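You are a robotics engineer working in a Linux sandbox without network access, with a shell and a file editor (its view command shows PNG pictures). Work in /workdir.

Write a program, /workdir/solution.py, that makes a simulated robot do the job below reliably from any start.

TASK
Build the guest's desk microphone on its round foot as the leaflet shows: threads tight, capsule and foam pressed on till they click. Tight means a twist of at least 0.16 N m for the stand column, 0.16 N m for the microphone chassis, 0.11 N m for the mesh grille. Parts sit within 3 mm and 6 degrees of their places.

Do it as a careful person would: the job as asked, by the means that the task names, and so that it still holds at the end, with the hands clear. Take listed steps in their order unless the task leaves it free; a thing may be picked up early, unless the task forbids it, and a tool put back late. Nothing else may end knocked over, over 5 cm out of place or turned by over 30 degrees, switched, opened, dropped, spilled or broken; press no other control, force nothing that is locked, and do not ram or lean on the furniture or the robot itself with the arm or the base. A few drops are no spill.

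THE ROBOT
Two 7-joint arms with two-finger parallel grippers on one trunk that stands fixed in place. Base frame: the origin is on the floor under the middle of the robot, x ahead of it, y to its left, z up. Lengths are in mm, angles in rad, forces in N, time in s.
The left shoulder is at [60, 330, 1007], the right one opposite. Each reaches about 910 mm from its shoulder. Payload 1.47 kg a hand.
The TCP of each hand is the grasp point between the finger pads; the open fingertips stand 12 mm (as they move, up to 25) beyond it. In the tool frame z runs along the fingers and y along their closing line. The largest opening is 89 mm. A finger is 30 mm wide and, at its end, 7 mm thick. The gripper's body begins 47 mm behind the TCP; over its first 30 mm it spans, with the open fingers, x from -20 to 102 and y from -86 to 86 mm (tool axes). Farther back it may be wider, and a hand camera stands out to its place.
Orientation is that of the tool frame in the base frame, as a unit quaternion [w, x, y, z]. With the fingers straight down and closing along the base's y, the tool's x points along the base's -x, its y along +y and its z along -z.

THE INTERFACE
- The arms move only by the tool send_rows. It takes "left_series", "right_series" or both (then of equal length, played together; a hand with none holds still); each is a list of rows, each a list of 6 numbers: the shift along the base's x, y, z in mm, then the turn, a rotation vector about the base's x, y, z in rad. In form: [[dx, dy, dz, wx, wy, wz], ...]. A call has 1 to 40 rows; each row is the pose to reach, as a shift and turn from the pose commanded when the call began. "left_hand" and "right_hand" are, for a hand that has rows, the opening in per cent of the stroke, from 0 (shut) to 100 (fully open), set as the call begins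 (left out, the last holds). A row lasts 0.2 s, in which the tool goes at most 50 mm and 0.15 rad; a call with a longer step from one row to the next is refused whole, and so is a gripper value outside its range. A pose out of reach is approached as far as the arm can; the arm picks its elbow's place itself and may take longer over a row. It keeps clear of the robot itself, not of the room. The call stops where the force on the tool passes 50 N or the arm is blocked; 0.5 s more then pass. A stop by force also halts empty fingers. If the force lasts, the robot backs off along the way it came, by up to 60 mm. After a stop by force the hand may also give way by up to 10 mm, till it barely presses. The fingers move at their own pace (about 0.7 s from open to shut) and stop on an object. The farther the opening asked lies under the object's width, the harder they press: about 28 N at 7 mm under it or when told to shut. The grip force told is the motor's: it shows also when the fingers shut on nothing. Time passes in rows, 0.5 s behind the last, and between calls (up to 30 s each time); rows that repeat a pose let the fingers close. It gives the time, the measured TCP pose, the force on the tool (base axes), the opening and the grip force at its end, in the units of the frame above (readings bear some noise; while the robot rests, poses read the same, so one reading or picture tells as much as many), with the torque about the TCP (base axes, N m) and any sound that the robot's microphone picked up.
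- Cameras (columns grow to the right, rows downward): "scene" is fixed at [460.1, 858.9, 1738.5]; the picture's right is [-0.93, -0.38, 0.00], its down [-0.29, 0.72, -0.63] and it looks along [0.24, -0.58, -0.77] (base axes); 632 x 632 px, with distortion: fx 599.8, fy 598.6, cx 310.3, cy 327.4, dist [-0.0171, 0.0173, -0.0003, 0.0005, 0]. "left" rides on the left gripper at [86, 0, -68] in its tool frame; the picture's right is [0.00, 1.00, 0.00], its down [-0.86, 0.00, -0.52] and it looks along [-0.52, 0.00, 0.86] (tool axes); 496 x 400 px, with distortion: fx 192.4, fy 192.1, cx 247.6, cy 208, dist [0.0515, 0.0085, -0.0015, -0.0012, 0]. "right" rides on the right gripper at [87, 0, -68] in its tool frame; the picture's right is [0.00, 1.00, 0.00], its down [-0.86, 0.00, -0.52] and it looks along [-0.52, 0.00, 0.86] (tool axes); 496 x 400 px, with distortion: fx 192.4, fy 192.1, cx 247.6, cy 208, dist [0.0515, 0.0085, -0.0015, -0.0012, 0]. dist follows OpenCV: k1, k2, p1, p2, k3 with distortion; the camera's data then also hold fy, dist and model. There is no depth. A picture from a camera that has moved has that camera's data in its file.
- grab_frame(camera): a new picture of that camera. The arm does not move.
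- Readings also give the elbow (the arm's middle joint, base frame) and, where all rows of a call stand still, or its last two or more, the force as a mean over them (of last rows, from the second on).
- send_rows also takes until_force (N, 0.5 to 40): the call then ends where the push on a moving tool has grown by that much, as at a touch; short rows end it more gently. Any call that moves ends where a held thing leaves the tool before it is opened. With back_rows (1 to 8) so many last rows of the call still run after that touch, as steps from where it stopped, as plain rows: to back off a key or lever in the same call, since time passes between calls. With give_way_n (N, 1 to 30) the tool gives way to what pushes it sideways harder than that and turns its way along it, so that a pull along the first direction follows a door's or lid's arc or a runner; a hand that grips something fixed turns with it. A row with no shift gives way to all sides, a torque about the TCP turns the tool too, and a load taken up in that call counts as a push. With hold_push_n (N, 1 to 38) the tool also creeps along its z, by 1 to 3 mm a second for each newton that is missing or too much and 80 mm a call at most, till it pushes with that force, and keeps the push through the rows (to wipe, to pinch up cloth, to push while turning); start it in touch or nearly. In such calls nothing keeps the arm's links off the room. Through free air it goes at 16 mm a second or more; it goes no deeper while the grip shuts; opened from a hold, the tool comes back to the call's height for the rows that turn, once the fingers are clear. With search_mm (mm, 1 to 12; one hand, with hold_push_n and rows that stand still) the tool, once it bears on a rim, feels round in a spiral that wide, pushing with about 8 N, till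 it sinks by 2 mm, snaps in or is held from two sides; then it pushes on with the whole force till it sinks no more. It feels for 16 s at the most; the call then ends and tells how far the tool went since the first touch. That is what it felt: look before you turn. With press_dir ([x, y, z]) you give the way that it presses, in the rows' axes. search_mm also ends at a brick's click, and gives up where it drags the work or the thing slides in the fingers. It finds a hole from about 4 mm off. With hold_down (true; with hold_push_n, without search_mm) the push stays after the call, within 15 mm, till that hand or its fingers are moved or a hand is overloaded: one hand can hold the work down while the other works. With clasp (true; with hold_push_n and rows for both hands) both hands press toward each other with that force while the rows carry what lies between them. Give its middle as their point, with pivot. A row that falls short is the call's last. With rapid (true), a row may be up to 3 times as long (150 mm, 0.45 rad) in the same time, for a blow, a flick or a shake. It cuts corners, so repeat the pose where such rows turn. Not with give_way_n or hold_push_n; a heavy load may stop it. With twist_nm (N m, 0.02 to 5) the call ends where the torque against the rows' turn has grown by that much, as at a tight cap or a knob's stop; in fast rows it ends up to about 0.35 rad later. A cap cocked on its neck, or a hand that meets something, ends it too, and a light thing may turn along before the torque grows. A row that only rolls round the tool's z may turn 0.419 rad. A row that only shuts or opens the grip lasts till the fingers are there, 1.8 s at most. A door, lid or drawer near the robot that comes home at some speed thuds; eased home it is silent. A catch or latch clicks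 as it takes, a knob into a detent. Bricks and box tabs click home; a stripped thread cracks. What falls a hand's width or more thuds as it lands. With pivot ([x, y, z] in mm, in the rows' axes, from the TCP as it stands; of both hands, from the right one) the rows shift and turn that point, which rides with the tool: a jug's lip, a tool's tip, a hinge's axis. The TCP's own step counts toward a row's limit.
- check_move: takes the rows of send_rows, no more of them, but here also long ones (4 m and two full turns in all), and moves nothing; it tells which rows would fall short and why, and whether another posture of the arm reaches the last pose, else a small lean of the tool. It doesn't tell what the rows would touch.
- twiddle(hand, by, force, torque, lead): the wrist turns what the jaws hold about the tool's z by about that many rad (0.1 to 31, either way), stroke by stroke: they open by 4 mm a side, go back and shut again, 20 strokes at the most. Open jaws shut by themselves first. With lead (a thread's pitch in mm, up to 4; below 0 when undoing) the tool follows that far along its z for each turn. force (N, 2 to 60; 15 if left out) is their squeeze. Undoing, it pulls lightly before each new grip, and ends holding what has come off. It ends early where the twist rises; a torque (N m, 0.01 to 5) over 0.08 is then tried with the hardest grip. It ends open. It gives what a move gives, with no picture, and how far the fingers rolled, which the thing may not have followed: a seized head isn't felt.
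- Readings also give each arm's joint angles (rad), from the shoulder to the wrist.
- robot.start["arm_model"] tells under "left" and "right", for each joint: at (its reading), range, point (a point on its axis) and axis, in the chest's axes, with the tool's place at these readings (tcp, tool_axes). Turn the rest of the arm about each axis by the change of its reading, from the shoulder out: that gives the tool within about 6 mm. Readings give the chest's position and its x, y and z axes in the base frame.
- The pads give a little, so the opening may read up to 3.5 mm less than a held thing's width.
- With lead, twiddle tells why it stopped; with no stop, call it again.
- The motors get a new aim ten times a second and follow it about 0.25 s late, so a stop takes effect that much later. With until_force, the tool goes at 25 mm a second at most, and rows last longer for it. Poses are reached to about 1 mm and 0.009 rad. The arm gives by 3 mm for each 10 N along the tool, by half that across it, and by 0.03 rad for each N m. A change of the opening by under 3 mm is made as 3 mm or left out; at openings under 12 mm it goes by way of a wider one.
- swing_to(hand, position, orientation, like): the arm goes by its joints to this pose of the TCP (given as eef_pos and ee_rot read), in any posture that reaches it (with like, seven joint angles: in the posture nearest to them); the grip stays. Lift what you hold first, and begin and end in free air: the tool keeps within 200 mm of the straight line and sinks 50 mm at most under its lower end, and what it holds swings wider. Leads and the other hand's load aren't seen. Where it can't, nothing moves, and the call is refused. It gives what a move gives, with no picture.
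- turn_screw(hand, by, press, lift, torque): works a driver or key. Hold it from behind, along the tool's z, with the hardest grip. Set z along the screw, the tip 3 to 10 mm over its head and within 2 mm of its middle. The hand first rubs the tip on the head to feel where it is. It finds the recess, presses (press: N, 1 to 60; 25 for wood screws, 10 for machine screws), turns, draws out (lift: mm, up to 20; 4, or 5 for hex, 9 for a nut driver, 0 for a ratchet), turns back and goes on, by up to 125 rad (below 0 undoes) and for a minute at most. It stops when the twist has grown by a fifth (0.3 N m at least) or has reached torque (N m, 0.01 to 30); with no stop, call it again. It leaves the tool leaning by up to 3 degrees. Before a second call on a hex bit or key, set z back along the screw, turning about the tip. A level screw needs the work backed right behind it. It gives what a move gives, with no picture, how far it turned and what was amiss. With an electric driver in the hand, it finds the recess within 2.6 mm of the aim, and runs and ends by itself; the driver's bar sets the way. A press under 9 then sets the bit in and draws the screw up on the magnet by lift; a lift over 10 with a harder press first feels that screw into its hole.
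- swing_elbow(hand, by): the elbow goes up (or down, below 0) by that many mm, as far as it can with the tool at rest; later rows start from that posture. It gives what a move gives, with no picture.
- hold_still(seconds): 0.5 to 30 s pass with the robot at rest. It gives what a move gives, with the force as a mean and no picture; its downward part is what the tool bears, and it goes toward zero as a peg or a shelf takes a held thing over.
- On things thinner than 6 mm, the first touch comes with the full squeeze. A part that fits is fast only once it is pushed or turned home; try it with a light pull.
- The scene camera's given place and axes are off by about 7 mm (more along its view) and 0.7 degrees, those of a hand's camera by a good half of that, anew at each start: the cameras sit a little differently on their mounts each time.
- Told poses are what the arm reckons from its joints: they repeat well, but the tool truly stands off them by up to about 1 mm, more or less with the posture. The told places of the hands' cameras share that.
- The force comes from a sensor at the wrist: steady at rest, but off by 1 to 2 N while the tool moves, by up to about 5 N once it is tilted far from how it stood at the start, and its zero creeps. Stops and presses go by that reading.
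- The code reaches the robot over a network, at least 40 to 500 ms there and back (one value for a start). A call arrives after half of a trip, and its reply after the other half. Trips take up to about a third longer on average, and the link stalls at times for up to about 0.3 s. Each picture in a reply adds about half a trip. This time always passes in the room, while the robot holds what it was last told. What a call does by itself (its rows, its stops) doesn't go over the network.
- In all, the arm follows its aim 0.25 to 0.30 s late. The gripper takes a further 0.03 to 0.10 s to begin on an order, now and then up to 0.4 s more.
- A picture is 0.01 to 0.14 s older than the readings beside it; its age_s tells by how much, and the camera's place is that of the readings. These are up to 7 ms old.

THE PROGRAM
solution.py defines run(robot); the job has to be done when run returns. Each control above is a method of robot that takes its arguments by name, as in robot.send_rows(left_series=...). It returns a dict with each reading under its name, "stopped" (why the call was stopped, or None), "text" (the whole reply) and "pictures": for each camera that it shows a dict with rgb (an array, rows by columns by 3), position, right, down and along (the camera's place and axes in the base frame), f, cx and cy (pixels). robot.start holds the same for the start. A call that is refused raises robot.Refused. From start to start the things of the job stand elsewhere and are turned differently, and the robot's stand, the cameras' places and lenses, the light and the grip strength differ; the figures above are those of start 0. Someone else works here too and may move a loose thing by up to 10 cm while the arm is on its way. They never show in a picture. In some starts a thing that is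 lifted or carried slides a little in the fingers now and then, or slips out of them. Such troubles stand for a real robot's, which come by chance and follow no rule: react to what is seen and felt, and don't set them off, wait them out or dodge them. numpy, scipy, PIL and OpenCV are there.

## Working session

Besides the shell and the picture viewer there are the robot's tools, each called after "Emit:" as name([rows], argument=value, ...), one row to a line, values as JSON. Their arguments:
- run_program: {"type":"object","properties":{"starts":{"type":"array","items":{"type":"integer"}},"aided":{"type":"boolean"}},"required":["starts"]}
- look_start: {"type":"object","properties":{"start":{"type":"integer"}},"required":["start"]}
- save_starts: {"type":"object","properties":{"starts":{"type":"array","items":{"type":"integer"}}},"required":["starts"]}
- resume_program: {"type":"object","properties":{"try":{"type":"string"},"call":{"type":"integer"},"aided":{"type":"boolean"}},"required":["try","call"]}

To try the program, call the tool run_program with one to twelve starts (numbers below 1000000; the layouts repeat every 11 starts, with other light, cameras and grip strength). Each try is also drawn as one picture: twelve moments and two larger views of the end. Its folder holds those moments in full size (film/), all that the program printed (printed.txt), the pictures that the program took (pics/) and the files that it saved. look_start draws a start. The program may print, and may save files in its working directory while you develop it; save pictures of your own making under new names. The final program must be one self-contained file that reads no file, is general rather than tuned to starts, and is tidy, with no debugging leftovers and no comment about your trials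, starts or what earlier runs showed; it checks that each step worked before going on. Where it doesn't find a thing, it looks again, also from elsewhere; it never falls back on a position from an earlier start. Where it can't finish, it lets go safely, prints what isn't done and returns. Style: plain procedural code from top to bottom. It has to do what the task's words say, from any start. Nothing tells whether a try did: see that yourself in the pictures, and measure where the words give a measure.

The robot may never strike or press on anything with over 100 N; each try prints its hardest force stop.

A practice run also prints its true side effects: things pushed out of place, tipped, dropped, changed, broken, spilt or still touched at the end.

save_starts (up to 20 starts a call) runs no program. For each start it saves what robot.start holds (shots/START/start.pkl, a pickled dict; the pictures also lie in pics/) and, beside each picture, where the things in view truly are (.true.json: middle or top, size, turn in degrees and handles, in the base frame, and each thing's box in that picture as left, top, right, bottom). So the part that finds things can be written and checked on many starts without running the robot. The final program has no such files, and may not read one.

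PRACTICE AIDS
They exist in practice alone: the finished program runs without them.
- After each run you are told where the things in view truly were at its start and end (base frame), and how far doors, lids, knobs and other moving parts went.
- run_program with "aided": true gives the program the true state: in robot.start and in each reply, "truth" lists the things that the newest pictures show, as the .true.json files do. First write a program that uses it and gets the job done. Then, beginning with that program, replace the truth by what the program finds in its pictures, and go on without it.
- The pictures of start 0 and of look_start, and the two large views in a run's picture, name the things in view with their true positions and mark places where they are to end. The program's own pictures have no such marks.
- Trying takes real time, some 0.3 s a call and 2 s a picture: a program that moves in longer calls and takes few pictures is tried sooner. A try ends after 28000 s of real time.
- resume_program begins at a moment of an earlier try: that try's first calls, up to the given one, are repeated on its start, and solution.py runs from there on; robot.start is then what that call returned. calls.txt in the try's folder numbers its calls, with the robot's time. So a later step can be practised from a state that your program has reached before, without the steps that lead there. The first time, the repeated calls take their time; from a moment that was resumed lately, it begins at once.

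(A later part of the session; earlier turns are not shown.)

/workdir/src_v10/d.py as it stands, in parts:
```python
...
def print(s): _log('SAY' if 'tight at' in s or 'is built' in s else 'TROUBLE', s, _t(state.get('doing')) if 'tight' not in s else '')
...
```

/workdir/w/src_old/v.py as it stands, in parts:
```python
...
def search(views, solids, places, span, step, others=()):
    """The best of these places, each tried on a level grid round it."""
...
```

Emit:
run_program(starts=[104,105,106,107,108,109,110,111,112,113,114], aided=false)

```text
start 104: the program ran to its end; ended at 792 s after 466 calls; force stops 0; side effects: none; picture: runs/044_start104/film.png
truly, at the start (base frame, mm): damper ring middle [614.0, 232.0, 759.0], turned -88.0 degrees; logo cube middle [607.0, 442.0, 772.0], turned -88.0 degrees; shock mount middle [703.0, 405.0, 775.0], turned -88.0 degrees; preamp board middle [634.0, -333.0, 781.0], turned -93.0 degrees; body sleeve middle [638.0, -234.0, 786.0], turned -93.0 degrees; pop screen middle [729.0, 229.0, 868.0], turned -88.0 degrees; stand column middle [610.0, 337.0, 795.0], turned -88.0 degrees; microphone chassis middle [643.0, -134.0, 798.0], turned -93.0 degrees; microphone capsule middle [743.0, -139.0, 769.0], turned -93.0 degrees; mesh grille middle [738.0, -239.0, 779.0], turned -93.0 degrees; foam windscreen middle [732.0, -339.0, 781.0], turned -93.0 degrees; music fader middle [630.0, -685.0, 788.0], slid to 0.0 (shut 0.0, open 60.0); host fader middle [690.0, -635.0, 788.0], slid to 60.0 (shut 0.0, open 60.0); guest fader middle [690.0, -585.0, 788.0], slid to 60.0 (shut 0.0, open 60.0); host mute button middle [722.0, -635.0, 783.0], slid to -0.0 (shut 0.0, open 2.0); jingle button middle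 [722.0, -685.0, 783.0], slid to -0.0 (shut 0.0, open 2.0)
truly, at the end (base frame, mm): logo cube middle [714.0, 56.0, 798.0], turned -91.0 degrees; shock mount middle [715.0, 56.0, 863.0], turned -89.0 degrees; body sleeve middle [715.0, 56.0, 902.0], turned -95.0 degrees; pop screen middle [715.0, -4.0, 884.0], turned -90.0 degrees; microphone chassis middle [715.0, 56.0, 894.0], turned -88.0 degrees; foam windscreen middle [715.0, 56.0, 967.0], turned -92.0 degrees; stand parts tray middle [665.0, 344.0, 762.0], turned -88.0 degrees; microphone parts tray middle [690.0, -236.0, 758.0], turned -93.0 degrees; guest fader middle [690.0, -585.0, 788.0], slid to 60.0 (shut 0.0, open 60.0); guest mute button middle [722.0, -585.0, 783.0], slid to -0.0 (shut 0.0, open 2.0)
truly, parts that move: music fader slides from 0 (shut) to 60 (open) mm: 0 at the start, 0 to 0 on the way, 0 at the end; host fader slides from 0 (shut) to 60 (open) mm: 60 at the start, 60 to 60 on the way, 60 at the end; guest fader slides from 0 (shut) to 60 (open) mm: 60 at the start, 60 to 60 on the way, 60 at the end; host mute button slides from 0 (shut) to 2 (open) mm: -0 at the start, -0 to -0 on the way, -0 at the end; jingle button slides from 0 (shut) to 2 (open) mm: -0 at the start, -0 to -0 on the way, -0 at the end; guest mute button slides from 0 (shut) to 2 (open) mm: -0 at the start, -0 to -0 on the way, -0 at the end; guest boom swivel turns from 0 (shut) to 40 (open) degrees: -0 at the start, -0 to -0 on the way, -0 at the end; host boom swivel turns from 0 (shut) to 40 (open) degrees: -0 at the start, -0 to -0 on the way, -0 at the end
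The column is tight at 0.24 N m.
The chassis is tight at 0.34 N m.
The grille is tight at 0.23 N m.
The microphone is built.

start 105: the program ran to its end; ended at 782 s after 467 calls; force stops 0; side effects: none; picture: runs/044_start105/film.png
truly, at the start (base frame, mm): damper ring middle [570.0, 209.0, 759.0], turned -86.0 degrees; logo cube middle [555.0, 419.0, 772.0], turned -86.0 degrees; shock mount middle [653.0, 386.0, 775.0], turned -86.0 degrees; preamp board middle [563.0, -330.0, 781.0], turned -88.0 degrees; body sleeve middle [558.0, -230.0, 786.0], turned -88.0 degrees; pop screen middle [685.0, 211.0, 868.0], turned -86.0 degrees; stand column middle [563.0, 314.0, 795.0], turned -86.0 degrees; microphone chassis middle [554.0, -130.0, 798.0], turned -88.0 degrees; microphone capsule middle [654.0, -126.0, 769.0], turned -88.0 degrees; mesh grille middle [658.0, -226.0, 779.0], turned -88.0 degrees; foam windscreen middle [662.0, -326.0, 781.0], turned -88.0 degrees; stand parts tray middle [617.0, 323.0, 762.0], turned -86.0 degrees; microphone parts tray middle [608.0, -228.0, 758.0], turned -88.0 degrees; round stand foot middle [670.0, 50.0, 772.0], turned -90.0 degrees; guest boom swivel middle [804.0, 221.0, 847.0], turned to -0.0 degrees (shut 0.0, open 40.0); host boom swivel middle [814.0, -137.0, 847.0], turned to -0.0 degrees (shut 0.0, open 40.0)
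truly, at the end (base frame, mm): logo cube middle [664.0, 56.0, 798.0], turned -90.0 degrees; shock mount middle [664.0, 57.0, 863.0], turned -88.0 degrees; body sleeve middle [663.0, 57.0, 902.0], turned -89.0 degrees; pop screen middle [664.0, -3.0, 884.0], turned -89.0 degrees; stand column middle [664.0, 57.0, 821.0], turned -133.0 degrees; microphone chassis middle [664.0, 57.0, 894.0], turned -89.0 degrees; foam windscreen middle [664.0, 57.0, 967.0], turned -87.0 degrees; stand parts tray middle [617.0, 323.0, 762.0], turned -86.0 degrees; microphone parts tray middle [609.0, -231.0, 758.0], turned -87.0 degrees; guest fader middle [640.0, -585.0, 788.0], slid to 60.0 (shut 0.0, open 60.0); guest mute button middle [672.0, -585.0, 783.0], slid to -0.0 (shut 0.0, open 2.0); guest boom swivel middle [804.0, 221.0, 847.0], turned to -0.0 degrees (shut 0.0, open 40.0); host fader middle [640.0, -635.0, 788.0], slid to 60.0 (shut 0.0, open 60.0); round stand foot middle [664.0, 57.0, 772.0], turned -90.0 degrees; guest gain knob middle [713.0, -585.0, 789.0], turned to 135.0 degrees (shut 0.0, open 270.0); music fader middle [580.0, -685.0, 788.0], slid to 0.0 (shut 0.0, open 60.0)
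truly, parts that move: guest boom swivel turns from 0 (shut) to 40 (open) degrees: -0 at the start, -0 to -0 on the way, -0 at the end; host boom swivel turns from 0 (shut) to 40 (open) degrees: -0 at the start, -0 to -0 on the way, -0 at the end; dial turns from 0 (shut) to 355 (open) degrees: 0 at the start, 0 to 0 on the way, 0 at the end; guest fader slides from 0 (shut) to 60 (open) mm: 60 at the start, 60 to 60 on the way, 60 at the end; guest mute button slides from 0 (shut) to 2 (open) mm: -0 at the start, -0 to -0 on the way, -0 at the end; host fader slides from 0 (shut) to 60 (open) mm: 60 at the start, 60 to 60 on the way, 60 at the end; guest gain knob turns from 0 (shut) to 270 (open) degrees: 135 at the start, 135 to 135 on the way, 135 at the end; music fader slides from 0 (shut) to 60 (open) mm: 0 at the start, 0 to 0 on the way, 0 at the end
The column is tight at 0.22 N m.
The chassis is tight at 0.34 N m.
The grille is tight at 0.21 N m.
The microphone is built.

start 106: the program ran to its end; ended at 743 s after 467 calls; force stops 0; side effects: none; picture: runs/044_start106/film.png
truly, at the start (base frame, mm): damper ring middle [506.0, 204.0, 759.0], turned -91.0 degrees; logo cube middle [508.0, 414.0, 772.0], turned -91.0 degrees; shock mount middle [602.0, 373.0, 775.0], turned -91.0 degrees; preamp board middle [508.0, -350.0, 781.0], turned -96.0 degrees; body sleeve middle [517.0, -250.0, 786.0], turned -96.0 degrees; pop screen middle [620.0, 196.0, 868.0], turned -91.0 degrees; stand column middle [507.0, 309.0, 795.0], turned -91.0 degrees; microphone chassis middle [527.0, -151.0, 798.0], turned -96.0 degrees; microphone capsule middle [627.0, -161.0, 769.0], turned -96.0 degrees; mesh grille middle [616.0, -260.0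, 779.0], turned -96.0 degrees; foam windscreen middle [606.0, -360.0, 781.0], turned -96.0 degrees; stand parts tray middle [562.0, 313.0, 762.0], turned -91.0 degrees; microphone parts tray middle [567.0, -255.0, 758.0], turned -96.0 degrees; round stand foot middle [620.0, 50.0, 772.0], turned -90.0 degrees; guest boom swivel middle [754.0, 221.0, 847.0], turned to -0.0 degrees (shut 0.0, open 40.0); host boom swivel middle [764.0, -137.0, 847.0], turned to -0.0 degrees (shut 0.0, open 40.0)
truly, at the end (base frame, mm): damper ring middle [616.0, 50.0, 775.0], turned -28.0 degrees; logo cube middle [616.0, 50.0, 798.0], turned -90.0 degrees; shock mount middle [616.0, 51.0, 863.0], turned -90.0 degrees; body sleeve middle [615.0, 51.0, 902.0], turned -98.0 degrees; pop screen middle [615.0, -9.0, 884.0], turned -90.0 degrees; stand column middle [616.0, 51.0, 821.0], turned -134.0 degrees; microphone chassis middle [616.0, 51.0, 894.0], turned -94.0 degrees; foam windscreen middle [616.0, 51.0, 967.0], turned -94.0 degrees; stand parts tray middle [562.0, 313.0, 762.0], turned -91.0 degrees; microphone parts tray middle [568.0, -255.0, 758.0], turned -96.0 degrees; guest fader middle [590.0, -585.0, 788.0], slid to 60.0 (shut 0.0, open 60.0); guest boom swivel middle [754.0, 221.0, 847.0], turned to -0.0 degrees (shut 0.0, open 40.0); guest mute button middle [622.0, -585.0, 783.0], slid to -0.0 (shut 0.0, open 2.0); host fader middle [590.0, -635.0, 788.0], slid to 60.0 (shut 0.0, open 60.0); binder clip middle [760.0, -240.0, 758.0], turned -70.0 degrees; memory card middle [746.0, -402.0, 751.0], turned -98.0 degrees
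truly, parts that move: guest boom swivel turns from 0 (shut) to 40 (open) degrees: -0 at the start, -0 to -0 on the way, -0 at the end; host boom swivel turns from 0 (shut) to 40 (open) degrees: -0 at the start, -0 to -0 on the way, -0 at the end; guest fader slides from 0 (shut) to 60 (open) mm: 60 at the start, 60 to 60 on the way, 60 at the end; guest mute button slides from 0 (shut) to 2 (open) mm: -0 at the start, -0 to -0 on the way, -0 at the end; guest gain knob turns from 0 (shut) to 270 (open) degrees: 135 at the start, 135 to 135 on the way, 135 at the end; dial turns from 0 (shut) to 355 (open) degrees: 0 at the start, 0 to 0 on the way, 0 at the end; host fader slides from 0 (shut) to 60 (open) mm: 60 at the start, 60 to 60 on the way, 60 at the end
The column is tight at 0.22 N m.
The chassis is tight at 0.37 N m.
The grille is tight at 0.22 N m.
The microphone is built.

start 107: the program ran to its end; ended at 887 s after 487 calls; force stops 0; side effects: none; picture: runs/044_start107/film.png
truly, at the start (base frame, mm): damper ring middle [570.0, 240.0, 759.0], turned -95.0 degrees; logo cube middle [589.0, 449.0, 772.0], turned -95.0 degrees; shock mount middle [680.0, 400.0, 775.0], turned -95.0 degrees; preamp board middle [576.0, -337.0, 781.0], turned -85.0 degrees; body sleeve middle [565.0, -238.0, 786.0], turned -85.0 degrees; pop screen middle [684.0, 222.0, 868.0], turned -95.0 degrees; stand column middle [579.0, 344.0, 795.0], turned -95.0 degrees; microphone chassis middle [556.0, -138.0, 798.0], turned -85.0 degrees; microphone capsule middle [656.0, -129.0, 769.0], turned -85.0 degrees; mesh grille middle [665.0, -229.0, 779.0], turned -85.0 degrees; foam windscreen middle [674.0, -328.0, 781.0], turned -85.0 degrees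; stand parts tray middle [635.0, 344.0, 762.0], turned -95.0 degrees; round stand foot middle [670.0, 50.0, 772.0], turned -90.0 degrees; guest boom swivel middle [804.0, 221.0, 847.0], turned to -0.0 degrees (shut 0.0, open 40.0); microphone parts tray middle [615.0, -233.0, 758.0], turned -85.0 degrees
truly, at the end (base frame, mm): logo cube middle [665.0, 51.0, 798.0], turned -90.0 degrees; shock mount middle [666.0, 52.0, 863.0], turned -95.0 degrees; body sleeve middle [666.0, 51.0, 902.0], turned -85.0 degrees; pop screen middle [666.0, -8.0, 884.0], turned -90.0 degrees; stand column middle [666.0, 51.0, 821.0], turned -139.0 degrees; microphone chassis middle [666.0, 51.0, 894.0], turned -89.0 degrees; foam windscreen middle [666.0, 51.0, 967.0], turned -84.0 degrees; stand parts tray middle [635.0, 344.0, 762.0], turned -95.0 degrees; microphone parts tray middle [616.0, -233.0, 758.0], turned -84.0 degrees; guest fader middle [640.0, -585.0, 788.0], slid to 60.0 (shut 0.0, open 60.0); guest mute button middle [672.0, -585.0, 783.0], slid to -0.0 (shut 0.0, open 2.0); guest boom swivel middle [804.0, 221.0, 847.0], turned to -0.0 degrees (shut 0.0, open 40.0); host fader middle [640.0, -635.0, 788.0], slid to 60.0 (shut 0.0, open 60.0); guest gain knob middle [713.0, -585.0, 789.0], turned to 135.0 degrees (shut 0.0, open 270.0); round stand foot middle [666.0, 51.0, 772.0], turned -90.0 degrees; music fader middle [580.0, -685.0, 788.0], slid to 0.0 (shut 0.0, open 60.0)
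truly, parts that move: guest boom swivel turns from 0 (shut) to 40 (open) degrees: -0 at the start, -0 to -0 on the way, -0 at the end; dial turns from 0 (shut) to 355 (open) degrees: 0 at the start, 0 to 0 on the way, 0 at the end; guest fader slides from 0 (shut) to 60 (open) mm: 60 at the start, 60 to 60 on the way, 60 at the end; guest mute button slides from 0 (shut) to 2 (open) mm: -0 at the start, -0 to -0 on the way, -0 at the end; host fader slides from 0 (shut) to 60 (open) mm: 60 at the start, 60 to 60 on the way, 60 at the end; host boom swivel turns from 0 (shut) to 40 (open) degrees: -0 at the start, -0 to -0 on the way, -0 at the end; guest gain knob turns from 0 (shut) to 270 (open) degrees: 135 at the start, 135 to 135 on the way, 135 at the end; music fader slides from 0 (shut) to 60 (open) mm: 0 at the start, 0 to 0 on the way, 0 at the end
The column is tight at 0.29 N m.
The chassis is tight at 0.33 N m.
The grille is tight at 0.21 N m.
The microphone is built.

start 108: the program ran to its end; ended at 779 s after 478 calls; force stops 0; side effects: none; picture: runs/044_start108/film.png
truly, at the start (base frame, mm): damper ring middle [563.0, 117.0, 759.0], turned -94.0 degrees; logo cube middle [579.0, 326.0, 772.0], turned -94.0 degrees; shock mount middle [670.0, 279.0, 775.0], turned -94.0 degrees; preamp board middle [563.0, -419.0, 781.0], turned -88.0 degrees; body sleeve middle [559.0, -319.0, 786.0], turned -88.0 degrees; pop screen middle [677.0, 101.0, 868.0], turned -94.0 degrees; stand column middle [571.0, 222.0, 795.0], turned -94.0 degrees; microphone chassis middle [556.0, -219.0, 798.0], turned -88.0 degrees; microphone capsule middle [656.0, -216.0, 769.0], turned -88.0 degrees; mesh grille middle [659.0, -316.0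, 779.0], turned -88.0 degrees; foam windscreen middle [662.0, -416.0, 781.0], turned -88.0 degrees; stand parts tray middle [626.0, 223.0, 762.0], turned -94.0 degrees; microphone parts tray middle [609.0, -317.0, 758.0], turned -88.0 degrees; round stand foot middle [670.0, -50.0, 772.0], turned -90.0 degrees; guest boom swivel middle [804.0, 121.0, 847.0], turned to -0.0 degrees (shut 0.0, open 40.0); host boom swivel middle [814.0, -237.0, 847.0], turned to -0.0 degrees (shut 0.0, open 40.0)
truly, at the end (base frame, mm): logo cube middle [665.0, -47.0, 798.0], turned -92.0 degrees; shock mount middle [667.0, -48.0, 863.0], turned -92.0 degrees; body sleeve middle [666.0, -48.0, 902.0], turned -91.0 degrees; pop screen middle [663.0, -107.0, 884.0], turned -92.0 degrees; microphone chassis middle [666.0, -48.0, 894.0], turned -85.0 degrees; foam windscreen middle [666.0, -48.0, 967.0], turned -89.0 degrees; microphone parts tray middle [610.0, -318.0, 758.0], turned -88.0 degrees; stand parts tray middle [626.0, 223.0, 762.0], turned -94.0 degrees; dial middle [680.0, 580.0, 798.0], turned to 0.0 degrees (shut 0.0, open 355.0); kitchen timer middle [680.0, 580.0, 767.0], turned -80.0 degrees; host boom swivel middle [814.0, -237.0, 847.0], turned to -0.0 degrees (shut 0.0, open 40.0); round stand foot middle [666.0, -48.0, 772.0], turned -92.0 degrees; binder clip middle [810.0, -340.0, 758.0], turned -70.0 degrees; highlighter middle [802.0, 369.0, 758.0], turned 8.0 degrees; highlighter cap middle [796.0, 416.0, 759.0], turned 8.0 degrees
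truly, parts that move: guest boom swivel turns from 0 (shut) to 40 (open) degrees: -0 at the start, -0 to -0 on the way, -0 at the end; host boom swivel turns from 0 (shut) to 40 (open) degrees: -0 at the start, -0 to -0 on the way, -0 at the end; dial turns from 0 (shut) to 355 (open) degrees: 0 at the start, 0 to 0 on the way, 0 at the end; guest fader slides from 0 (shut) to 60 (open) mm: 60 at the start, 60 to 60 on the way, 60 at the end; guest mute button slides from 0 (shut) to 2 (open) mm: -0 at the start, -0 to -0 on the way, -0 at the end
The column is tight at 0.26 N m.
The chassis is tight at 0.36 N m.
The grille is tight at 0.21 N m.
The microphone is built.

start 109: the program ran to its end; ended at 799 s after 480 calls; force stops 0; side effects: none; picture: runs/044_start109/film.png
truly, at the start (base frame, mm): damper ring middle [612.0, 182.0, 759.0], turned -85.0 degrees; logo cube middle [596.0, 391.0, 772.0], turned -85.0 degrees; shock mount middle [694.0, 359.0, 775.0], turned -85.0 degrees; preamp board middle [629.0, -396.0, 781.0], turned -88.0 degrees; body sleeve middle [623.0, -296.0, 786.0], turned -88.0 degrees; pop screen middle [728.0, 184.0, 868.0], turned -85.0 degrees; stand column middle [604.0, 287.0, 795.0], turned -85.0 degrees; microphone chassis middle [618.0, -196.0, 798.0], turned -88.0 degrees; microphone capsule middle [718.0, -192.0, 769.0], turned -88.0 degrees; mesh grille middle [723.0, -291.0, 779.0], turned -88.0 degrees; foam windscreen middle [727.0, -391.0, 781.0], turned -88.0 degrees; music fader middle [630.0, -735.0, 788.0], slid to 0.0 (shut 0.0, open 60.0); guest fader middle [690.0, -635.0, 788.0], slid to 60.0 (shut 0.0, open 60.0); host fader middle [690.0, -685.0, 788.0], slid to 60.0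 (shut 0.0, open 60.0); guest mute button middle [722.0, -635.0, 783.0], slid to -0.0 (shut 0.0, open 2.0); host mute button middle [722.0, -685.0, 783.0], slid to -0.0 (shut 0.0, open 2.0)
truly, at the end (base frame, mm): logo cube middle [719.0, 1.0, 798.0], turned -92.0 degrees; shock mount middle [720.0, 0.0, 863.0], turned -93.0 degrees; body sleeve middle [721.0, 0.0, 902.0], turned -91.0 degrees; pop screen middle [718.0, -59.0, 884.0], turned -93.0 degrees; stand column middle [720.0, 1.0, 821.0], turned -133.0 degrees; microphone chassis middle [720.0, 1.0, 894.0], turned -96.0 degrees; foam windscreen middle [720.0, 1.0, 967.0], turned 49.0 degrees; stand parts tray middle [659.0, 296.0, 762.0], turned -85.0 degrees; microphone parts tray middle [675.0, -294.0, 758.0], turned -87.0 degrees
truly, parts that move: music fader slides from 0 (shut) to 60 (open) mm: 0 at the start, 0 to 0 on the way, 0 at the end; guest fader slides from 0 (shut) to 60 (open) mm: 60 at the start, 60 to 60 on the way, 60 at the end; host fader slides from 0 (shut) to 60 (open) mm: 60 at the start, 60 to 60 on the way, 60 at the end; guest mute button slides from 0 (shut) to 2 (open) mm: -0 at the start, -0 to -0 on the way, -0 at the end; host mute button slides from 0 (shut) to 2 (open) mm: -0 at the start, -0 to -0 on the way, -0 at the end; dial turns from 0 (shut) to 355 (open) degrees: 0 at the start, 0 to 0 on the way, 0 at the end; guest boom swivel turns from 0 (shut) to 40 (open) degrees: -0 at the start, -0 to -0 on the way, -0 at the end; host boom swivel turns from 0 (shut) to 40 (open) degrees: -0 at the start, -0 to -0 on the way, -0 at the end
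The column is tight at 0.28 N m.
The chassis is tight at 0.35 N m.
The grille is tight at 0.21 N m.
The microphone is built.

start 110: the program ran to its end; ended at 864 s after 453 calls; force stops 0; side effects: none; picture: runs/044_start110/film.png
truly, at the start (base frame, mm): damper ring middle [583.0, 150.0, 759.0], turned -87.0 degrees; logo cube middle [572.0, 360.0, 772.0], turned -87.0 degrees; shock mount middle [669.0, 325.0, 775.0], turned -87.0 degrees; preamp board middle [580.0, -376.0, 781.0], turned -95.0 degrees; body sleeve middle [587.0, -276.0, 786.0], turned -95.0 degrees; pop screen middle [698.0, 149.0, 868.0], turned -87.0 degrees; stand column middle [577.0, 255.0, 795.0], turned -87.0 degrees; microphone chassis middle [596.0, -177.0, 798.0], turned -95.0 degrees; microphone capsule middle [695.0, -185.0, 769.0], turned -95.0 degrees; mesh grille middle [687.0, -285.0, 779.0], turned -95.0 degrees; foam windscreen middle [679.0, -384.0, 781.0], turned -95.0 degrees; music fader middle [580.0, -735.0, 788.0], slid to 0.0 (shut 0.0, open 60.0); stand parts tray middle [632.0, 263.0, 762.0], turned -87.0 degrees; guest fader middle [640.0, -635.0, 788.0], slid to 60.0 (shut 0.0, open 60.0); host fader middle [640.0, -685.0, 788.0], slid to 60.0 (shut 0.0, open 60.0); guest mute button middle [672.0, -635.0, 783.0], slid to -0.0 (shut 0.0, open 2.0)
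truly, at the end (base frame, mm): logo cube middle [665.0, 3.0, 798.0], turned -90.0 degrees; shock mount middle [665.0, 4.0, 863.0], turned -89.0 degrees; body sleeve middle [665.0, 4.0, 902.0], turned -96.0 degrees; pop screen middle [667.0, -56.0, 884.0], turned -89.0 degrees; stand column middle [665.0, 4.0, 821.0], turned -124.0 degrees; microphone chassis middle [665.0, 4.0, 894.0], turned -82.0 degrees; foam windscreen middle [665.0, 4.0, 967.0], turned 24.0 degrees; microphone parts tray middle [638.0, -281.0, 758.0], turned -94.0 degrees; stand parts tray middle [632.0, 263.0, 762.0], turned -87.0 degrees; guest fader middle [640.0, -635.0, 788.0], slid to 60.0 (shut 0.0, open 60.0); guest boom swivel middle [804.0, 171.0, 847.0], turned to -0.0 degrees (shut 0.0, open 40.0); host boom swivel middle [814.0, -187.0, 847.0], turned to -0.0 degrees (shut 0.0, open 40.0); dial middle [680.0, 630.0, 798.0], turned to 0.0 degrees (shut 0.0, open 355.0); binder clip middle [810.0, -290.0, 758.0], turned -70.0 degrees
truly, parts that move: music fader slides from 0 (shut) to 60 (open) mm: 0 at the start, 0 to 0 on the way, 0 at the end; guest fader slides from 0 (shut) to 60 (open) mm: 60 at the start, 60 to 60 on the way, 60 at the end; host fader slides from 0 (shut) to 60 (open) mm: 60 at the start, 60 to 60 on the way, 60 at the end; guest mute button slides from 0 (shut) to 2 (open) mm: -0 at the start, -0 to -0 on the way, -0 at the end; dial turns from 0 (shut) to 355 (open) degrees: 0 at the start, 0 to 0 on the way, 0 at the end; host boom swivel turns from 0 (shut) to 40 (open) degrees: -0 at the start, -0 to -0 on the way, -0 at the end; guest boom swivel turns from 0 (shut) to 40 (open) degrees: -0 at the start, -0 to -0 on the way, -0 at the end; guest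 gain knob turns from 0 (shut) to 270 (open) degrees: 135 at the start, 135 to 135 on the way, 135 at the end
The column is tight at 0.27 N m.
The chassis is tight at 0.34 N m.
The grille is tight at 0.23 N m.
The microphone is built.

start 111: the program ran to its end; ended at 943 s after 547 calls; force stops 0; side effects: none; picture: runs/044_start111/film.png
truly, at the start (base frame, mm): damper ring middle [569.0, 247.0, 759.0], turned -92.0 degrees; logo cube middle [575.0, 457.0, 772.0], turned -92.0 degrees; shock mount middle [669.0, 414.0, 775.0], turned -92.0 degrees; preamp board middle [591.0, -312.0, 781.0], turned -91.0 degrees; body sleeve middle [591.0, -212.0, 786.0], turned -91.0 degrees; pop screen middle [683.0, 236.0, 868.0], turned -92.0 degrees; stand column middle [572.0, 352.0, 795.0], turned -92.0 degrees; microphone chassis middle [593.0, -112.0, 798.0], turned -91.0 degrees; microphone capsule middle [693.0, -114.0, 769.0], turned -91.0 degrees; mesh grille middle [691.0, -214.0, 779.0], turned -91.0 degrees; foam windscreen middle [690.0, -314.0, 781.0], turned -91.0 degrees; music fader middle [580.0, -685.0, 788.0], slid to 0.0 (shut 0.0, open 60.0); host fader middle [640.0, -635.0, 788.0], slid to 60.0 (shut 0.0, open 60.0); guest fader middle [640.0, -585.0, 788.0], slid to 60.0 (shut 0.0, open 60.0); host mute button middle [672.0, -635.0, 783.0], slid to -0.0 (shut 0.0, open 2.0); jingle button middle [672.0, -685.0, 783.0], slid to -0.0 (shut 0.0, open 2.0)
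truly, at the end (base frame, mm): logo cube middle [668.0, 51.0, 798.0], turned -90.0 degrees; shock mount middle [668.0, 51.0, 863.0], turned -92.0 degrees; body sleeve middle [668.0, 52.0, 902.0], turned -98.0 degrees; pop screen middle [666.0, -8.0, 884.0], turned -92.0 degrees; stand column middle [668.0, 52.0, 821.0], turned -130.0 degrees; microphone chassis middle [668.0, 52.0, 894.0], turned -92.0 degrees; foam windscreen middle [668.0, 52.0, 967.0], turned -92.0 degrees; stand parts tray middle [627.0, 355.0, 762.0], turned -92.0 degrees; microphone parts tray middle [643.0, -213.0, 758.0], turned -91.0 degrees; guest fader middle [640.0, -585.0, 788.0], slid to 60.0 (shut 0.0, open 60.0); guest boom swivel middle [804.0, 221.0, 847.0], turned to -0.0 degrees (shut 0.0, open 40.0); round stand foot middle [668.0, 52.0, 772.0], turned -92.0 degrees; binder clip middle [810.0, -240.0, 758.0], turned -70.0 degrees; memory card middle [796.0, -402.0, 751.0], turned -98.0 degrees
truly, parts that move: music fader slides from 0 (shut) to 60 (open) mm: 0 at the start, 0 to 0 on the way, 0 at the end; host fader slides from 0 (shut) to 60 (open) mm: 60 at the start, 60 to 60 on the way, 60 at the end; guest fader slides from 0 (shut) to 60 (open) mm: 60 at the start, 60 to 60 on the way, 60 at the end; host mute button slides from 0 (shut) to 2 (open) mm: -0 at the start, -0 to -0 on the way, -0 at the end; jingle button slides from 0 (shut) to 2 (open) mm: -0 at the start, -0 to -0 on the way, -0 at the end; guest mute button slides from 0 (shut) to 2 (open) mm: -0 at the start, -0 to -0 on the way, -0 at the end; guest boom swivel turns from 0 (shut) to 40 (open) degrees: -0 at the start, -0 to -0 on the way, -0 at the end; host boom swivel turns from 0 (shut) to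 40 (open) degrees: -0 at the start, -0 to -0 on the way, -0 at the end
The column: it slipped out of the fingers.
The column is tight at 0.27 N m.
The chassis is tight at 0.30 N m.
The sleeve: the fingers met something on the way down.
The grille: it slipped out of the fingers.
The grille is tight at 0.21 N m.
The microphone is built.

start 112: the program ran to its end; ended at 836 s after 452 calls; force stops 0; side effects: none; picture: runs/044_start112/film.png
truly, at the start (base frame, mm): damper ring middle [534.0, 164.0, 759.0], turned -85.0 degrees; logo cube middle [516.0, 373.0, 772.0], turned -85.0 degrees; shock mount middle [614.0, 341.0, 775.0], turned -85.0 degrees; preamp board middle [524.0, -373.0, 781.0], turned -94.0 degrees; body sleeve middle [530.0, -274.0, 786.0], turned -94.0 degrees; pop screen middle [649.0, 166.0, 868.0], turned -85.0 degrees; stand column middle [525.0, 269.0, 795.0], turned -85.0 degrees; microphone chassis middle [538.0, -174.0, 798.0], turned -94.0 degrees; microphone capsule middle [638.0, -182.0, 769.0], turned -94.0 degrees; mesh grille middle [630.0, -281.0, 779.0], turned -94.0 degrees; foam windscreen middle [622.0, -381.0, 781.0], turned -94.0 degrees; stand parts tray middle [579.0, 278.0, 762.0], turned -85.0 degrees; microphone parts tray middle [580.0, -277.0, 758.0], turned -94.0 degrees; round stand foot middle [620.0, 0.0, 772.0], turned -90.0 degrees; guest boom swivel middle [754.0, 171.0, 847.0], turned to -0.0 degrees (shut 0.0, open 40.0)
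truly, at the end (base frame, mm): damper ring middle [619.0, -1.0, 775.0], turned -31.0 degrees; logo cube middle [620.0, 0.0, 798.0], turned -90.0 degrees; shock mount middle [619.0, 0.0, 863.0], turned -92.0 degrees; body sleeve middle [620.0, 0.0, 902.0], turned -94.0 degrees; pop screen middle [619.0, -60.0, 884.0], turned -91.0 degrees; microphone chassis middle [619.0, 0.0, 894.0], turned -89.0 degrees; foam windscreen middle [619.0, 0.0, 967.0], turned -92.0 degrees; microphone parts tray middle [580.0, -283.0, 758.0], turned -92.0 degrees; stand parts tray middle [579.0, 278.0, 762.0], turned -85.0 degrees; guest boom swivel middle [754.0, 171.0, 847.0], turned to -0.0 degrees (shut 0.0, open 40.0); host boom swivel middle [764.0, -187.0, 847.0], turned to -0.0 degrees (shut 0.0, open 40.0); binder clip middle [760.0, -290.0, 758.0], turned -70.0 degrees; guest fader middle [590.0, -635.0, 788.0], slid to 60.0 (shut 0.0, open 60.0); highlighter middle [752.0, 419.0, 758.0], turned 8.0 degrees; dial middle [630.0, 630.0, 798.0], turned to 0.0 degrees (shut 0.0, open 355.0); memory card middle [746.0, -452.0, 751.0], turned -98.0 degrees
truly, parts that move: guest boom swivel turns from 0 (shut) to 40 (open) degrees: -0 at the start, -0 to -0 on the way, -0 at the end; dial turns from 0 (shut) to 355 (open) degrees: 0 at the start, 0 to 0 on the way, 0 at the end; host boom swivel turns from 0 (shut) to 40 (open) degrees: -0 at the start, -0 to -0 on the way, -0 at the end; guest fader slides from 0 (shut) to 60 (open) mm: 60 at the start, 60 to 60 on the way, 60 at the end; guest mute button slides from 0 (shut) to 2 (open) mm: -0 at the start, -0 to -0 on the way, -0 at the end
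The column is tight at 0.26 N m.
The chassis is tight at 0.31 N m.
The grille is tight at 0.22 N m.
The microphone is built.

start 113: the program ran to its end; ended at 876 s after 496 calls; force stops 0; side effects: none; picture: runs/044_start113/film.png
truly, at the start (base frame, mm): damper ring middle [576.0, 193.0, 759.0], turned -94.0 degrees; logo cube middle [592.0, 402.0, 772.0], turned -94.0 degrees; shock mount middle [684.0, 355.0, 775.0], turned -94.0 degrees; preamp board middle [578.0, -397.0, 781.0], turned -84.0 degrees; body sleeve middle [566.0, -298.0, 786.0], turned -84.0 degrees; pop screen middle [690.0, 177.0, 868.0], turned -94.0 degrees; stand column middle [584.0, 298.0, 795.0], turned -94.0 degrees; microphone chassis middle [556.0, -198.0, 798.0], turned -84.0 degrees; microphone capsule middle [655.0, -188.0, 769.0], turned -84.0 degrees; mesh grille middle [666.0, -287.0, 779.0], turned -84.0 degrees; foam windscreen middle [676.0, -387.0, 781.0], turned -84.0 degrees; music fader middle [580.0, -735.0, 788.0], slid to 0.0 (shut 0.0, open 60.0); guest fader middle [640.0, -635.0, 788.0], slid to 60.0 (shut 0.0, open 60.0); host fader middle [640.0, -685.0, 788.0], slid to 60.0 (shut 0.0, open 60.0); guest mute button middle [672.0, -635.0, 783.0], slid to -0.0 (shut 0.0, open 2.0); host mute button middle [672.0, -685.0, 783.0], slid to -0.0 (shut 0.0, open 2.0)
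truly, at the end (base frame, mm): logo cube middle [668.0, 3.0, 798.0], turned -89.0 degrees; shock mount middle [667.0, 3.0, 863.0], turned -89.0 degrees; body sleeve middle [668.0, 4.0, 902.0], turned -86.0 degrees; pop screen middle [667.0, -55.0, 884.0], turned -90.0 degrees; stand column middle [667.0, 4.0, 821.0], turned -136.0 degrees; microphone chassis middle [667.0, 4.0, 894.0], turned -92.0 degrees; foam windscreen middle [667.0, 4.0, 967.0], turned -84.0 degrees; microphone parts tray middle [618.0, -292.0, 758.0], turned -83.0 degrees; stand parts tray middle [639.0, 298.0, 762.0], turned -94.0 degrees; guest fader middle [640.0, -635.0, 788.0], slid to 60.0 (shut 0.0, open 60.0); guest boom swivel middle [804.0, 171.0, 847.0], turned to -0.0 degrees (shut 0.0, open 40.0); host boom swivel middle [814.0, -187.0, 847.0], turned to -0.0 degrees (shut 0.0, open 40.0); dial middle [680.0, 630.0, 798.0], turned to 0.0 degrees (shut 0.0, open 355.0); binder clip middle [810.0, -290.0, 758.0], turned -70.0 degrees; guest mute button middle [672.0, -635.0, 783.0], slid to -0.0 (shut 0.0, open 2.0)
truly, parts that move: music fader slides from 0 (shut) to 60 (open) mm: 0 at the start, 0 to 0 on the way, 0 at the end; guest fader slides from 0 (shut) to 60 (open) mm: 60 at the start, 60 to 60 on the way, 60 at the end; host fader slides from 0 (shut) to 60 (open) mm: 60 at the start, 60 to 60 on the way, 60 at the end; guest mute button slides from 0 (shut) to 2 (open) mm: -0 at the start, -0 to -0 on the way, -0 at the end; host mute button slides from 0 (shut) to 2 (open) mm: -0 at the start, -0 to -0 on the way, -0 at the end; dial turns from 0 (shut) to 355 (open) degrees: 0 at the start, 0 to 0 on the way, 0 at the end; host boom swivel turns from 0 (shut) to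 40 (open) degrees: -0 at the start, -0 to -0 on the way, -0 at the end; guest boom swivel turns from 0 (shut) to 40 (open) degrees: -0 at the start, -0 to -0 on the way, -0 at the end
The column is tight at 0.28 N m.
The chassis is tight at 0.33 N m.
The grille is tight at 0.21 N m.
The microphone is built.

start 114: the program ran to its end; ended at 853 s after 459 calls; force stops 0; side effects: none; picture: runs/044_start114/film.png
truly, at the start (base frame, mm): damper ring middle [635.0, 113.0, 759.0], turned -89.0 degrees; logo cube middle [633.0, 323.0, 772.0], turned -89.0 degrees; shock mount middle [728.0, 284.0, 775.0], turned -89.0 degrees; preamp board middle [611.0, -454.0, 781.0], turned -88.0 degrees; body sleeve middle [606.0, -354.0, 786.0], turned -88.0 degrees; pop screen middle [750.0, 107.0, 868.0], turned -89.0 degrees; stand column middle [634.0, 218.0, 795.0], turned -89.0 degrees; microphone chassis middle [603.0, -254.0, 798.0], turned -88.0 degrees; microphone capsule middle [703.0, -251.0, 769.0], turned -88.0 degrees; mesh grille middle [706.0, -351.0, 779.0], turned -88.0 degrees; foam windscreen middle [709.0, -451.0, 781.0], turned -88.0 degrees; microphone parts tray middle [656.0, -352.0, 758.0], turned -88.0 degrees; stand parts tray middle [689.0, 224.0, 762.0], turned -89.0 degrees; round stand foot middle [720.0, -50.0, 772.0], turned -90.0 degrees
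truly, at the end (base frame, mm): logo cube middle [718.0, -58.0, 798.0], turned -88.0 degrees; shock mount middle [718.0, -58.0, 863.0], turned -88.0 degrees; body sleeve middle [719.0, -58.0, 902.0], turned -89.0 degrees; pop screen middle [720.0, -117.0, 884.0], turned -89.0 degrees; stand column middle [718.0, -57.0, 821.0], turned -132.0 degrees; microphone chassis middle [718.0, -57.0, 894.0], turned -97.0 degrees; foam windscreen middle [718.0, -57.0, 967.0], turned -86.0 degrees; microphone parts tray middle [657.0, -355.0, 758.0], turned -86.0 degrees; stand parts tray middle [689.0, 224.0, 762.0], turned -89.0 degrees; dial middle [730.0, 580.0, 798.0], turned to 0.0 degrees (shut 0.0, open 355.0)
truly, parts that move: dial turns from 0 (shut) to 355 (open) degrees: 0 at the start, 0 to 0 on the way, 0 at the end; host boom swivel turns from 0 (shut) to 40 (open) degrees: -0 at the start, -0 to -0 on the way, -0 at the end; guest boom swivel turns from 0 (shut) to 40 (open) degrees: -0 at the start, -0 to -0 on the way, -0 at the end; guest fader slides from 0 (shut) to 60 (open) mm: 60 at the start, 60 to 60 on the way, 60 at the end; guest mute button slides from 0 (shut) to 2 (open) mm: -0 at the start, -0 to -0 on the way, -0 at the end
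The column is tight at 0.27 N m.
The chassis is tight at 0.35 N m.
The grille is tight at 0.22 N m.
The microphone is built.
```

```bash
cd /workdir; ls runs/044_start107/film | tail -3; python3 - <<'E'
import re,glob
import numpy as np
np.set_printoptions(precision=1,suppress=True,linewidth=200)
o=[]
for f in sorted(glob.glob('/workdir/runs/03[678]*/log.txt')+glob.glob('/workdir/runs/04[12]*/log.txt')):
    L=open(f).read(); e=L[L.rfind(' end '):]
    if 'is built' not in L: continue
    S=L[L.find('===== mount'):L.find('===== chassis')]
    last=lambda pat,s=S: [float(x) for x in re.findall(pat,s)]
    fd=last(r'find mount.* (-?[\d.]+) *\]')[-1]; hd=last(r'hold mount.* (-?[\d.]+) *\]')[-1]; he=last(r' held \d+.* (-?[\d.]+) *\]'); wk=last(r' work .* (-?[\d.]+) *\]')
    st=last(r'seated \d+ \[ *\S+ +(\S+)')[-1]; ts=last(r'seated.*<mount \S+ \S+ z\d+ y(-?\d+)')[-1]
    t=re.search(r'tight chassis.*<foot \S+ \S+ z\d+ y(-?\d+).*<mount \S+ \S+ z\d+ y(-?\d+)',L)
    f0=float(re.search(r'tight column.*<foot \S+ \S+ z\d+ y(-?\d+)',L)[1])
    en=int(re.search(r'<mount \S+ \S+ z\d+ y(-?\d+)',e)[1])-int(re.search(r'<foot \S+ \S+ z\d+ y(-?\d+)',e)[1])
    w=lambda a:(a+45)%90-45
    o.append([fd,hd,he[0],he[-1],wk[0],st,w(ts-f0),w(int(t[2])-int(t[1])),w(en),10*last(r'column is tight at ([\d.]+)',L)[-1],10*last(r'chassis is tight at ([\d.]+)',L)[-1],len(re.findall('seated',S))])
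o=np.array(o); print('find hold lift over foot seatmeas seattrue afterchassis end col chas nseat'); print(o.mean(0)); print(o.std(0)); print(o.min(0)); print(o.max(0)); d=o[:,8]-o[:,5]; print(np.sort(d)); print(o[np.argsort(d)[:4]])
E
```

```text
09_601s.png
10_739s.png
11_887s.png
find hold lift over foot seatmeas seattrue afterchassis end col chas nseat
[-0.3 -0.2 -0.1 -0.1  0.1  3.3  3.3  0.6  0.   2.6  3.4  1. ]
[0.6 0.8 1.  1.3 0.3 1.1 1.3 1.4 1.4 0.2 0.2 0. ]
[-1.8 -2.1 -2.3 -2.8 -0.6  0.2  0.  -3.  -4.   2.1  3.   1. ]
[0.8 1.3 1.8 2.  0.7 5.6 6.  4.  2.  3.  3.8 1. ]
[-4.4 -4.3 -4.2 -4.  -3.9 -3.9 -3.9 -3.8 -3.8 -3.8 -3.6 -3.6 -3.6 -3.5 -3.5 -3.5 -3.5 -3.4 -3.4 -3.3 -3.3 -3.3 -3.3 -3.3 -3.2 -3.1 -3.1 -3.  -3.  -2.9 -2.9 -2.8 -2.8 -2.7 -2.7 -2.7 -2.6 -2.5 -2.5
 -1.9 -1.9 -1.9 -1.8]
[[-1.1 -0.5  1.8  1.   0.3  2.4  2.  -1.  -2.   2.6  3.2  1. ]
 [-0.9 -1.2 -1.  -1.3 -0.   4.3  4.   1.   0.   2.6  3.4  1. ]
 [ 0.8  0.4  0.1  2.   0.2  0.2  0.  -3.  -4.   2.6  3.3  1. ]
 [-1.  -0.4  0.   0.2 -0.3  3.   3.   0.  -1.   2.6  3.4  1. ]]
```

View /workdir/runs/044_start107/film.png

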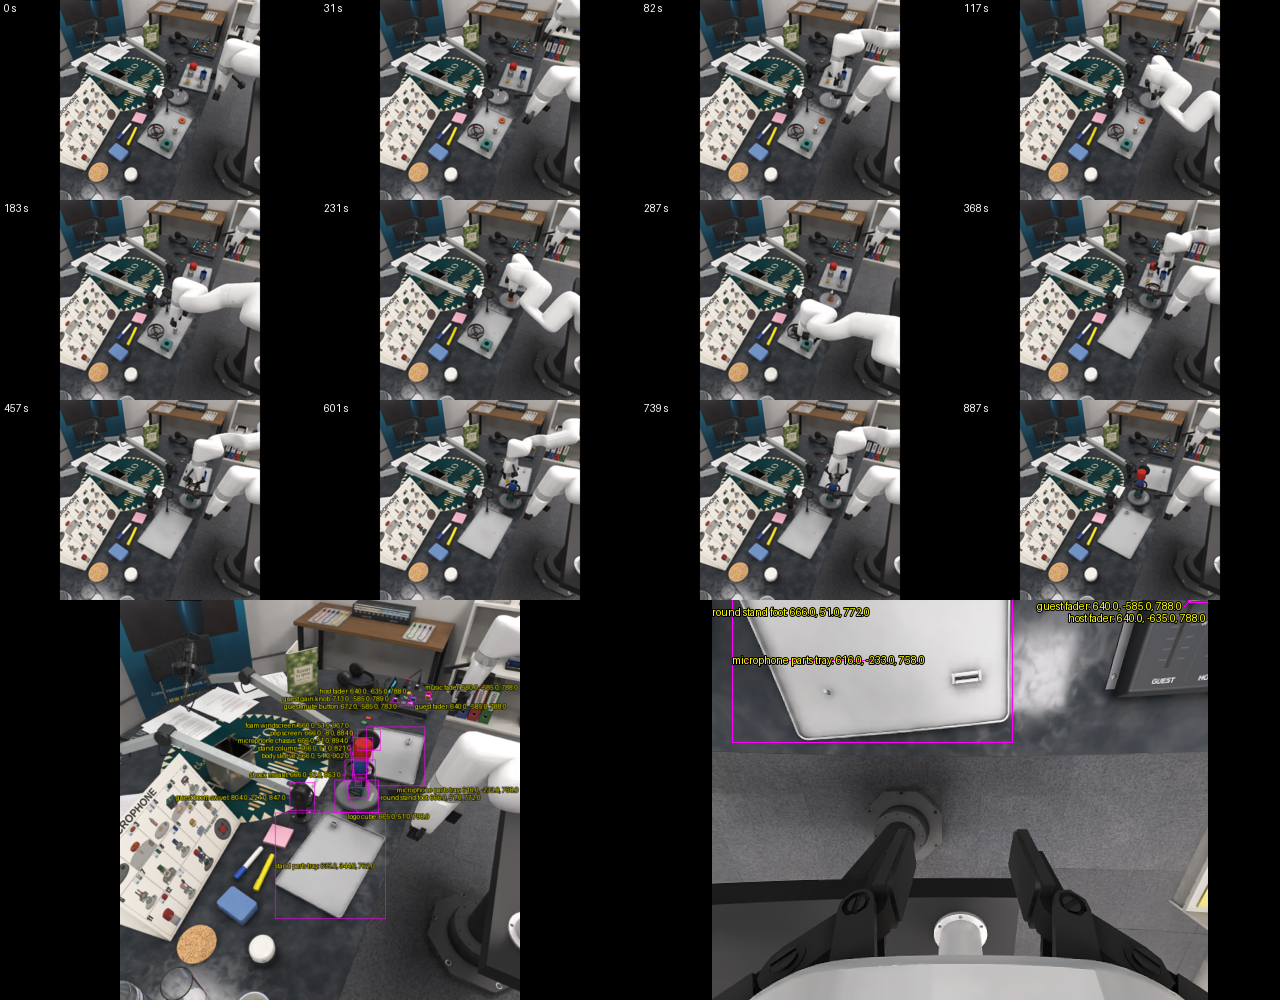

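```bash
cd /workdir && cmp solution.py final_v10.py && echo same && wc -l solution.py && python3 -m py_compile solution.py && echo compiled; grep -n -i -E "open\(|truth|pickle|imwrite|\.save|start [0-9]|trial|debug" solution.py | head -20; ls runs | tail -15
```

```text
same
1466 solution.py
compiled
042_start97
042_start98
042_start99
043_start99
044_start104
044_start105
044_start106
044_start107
044_start108
044_start109
044_start110
044_start111
044_start112
044_start113
044_start114
```

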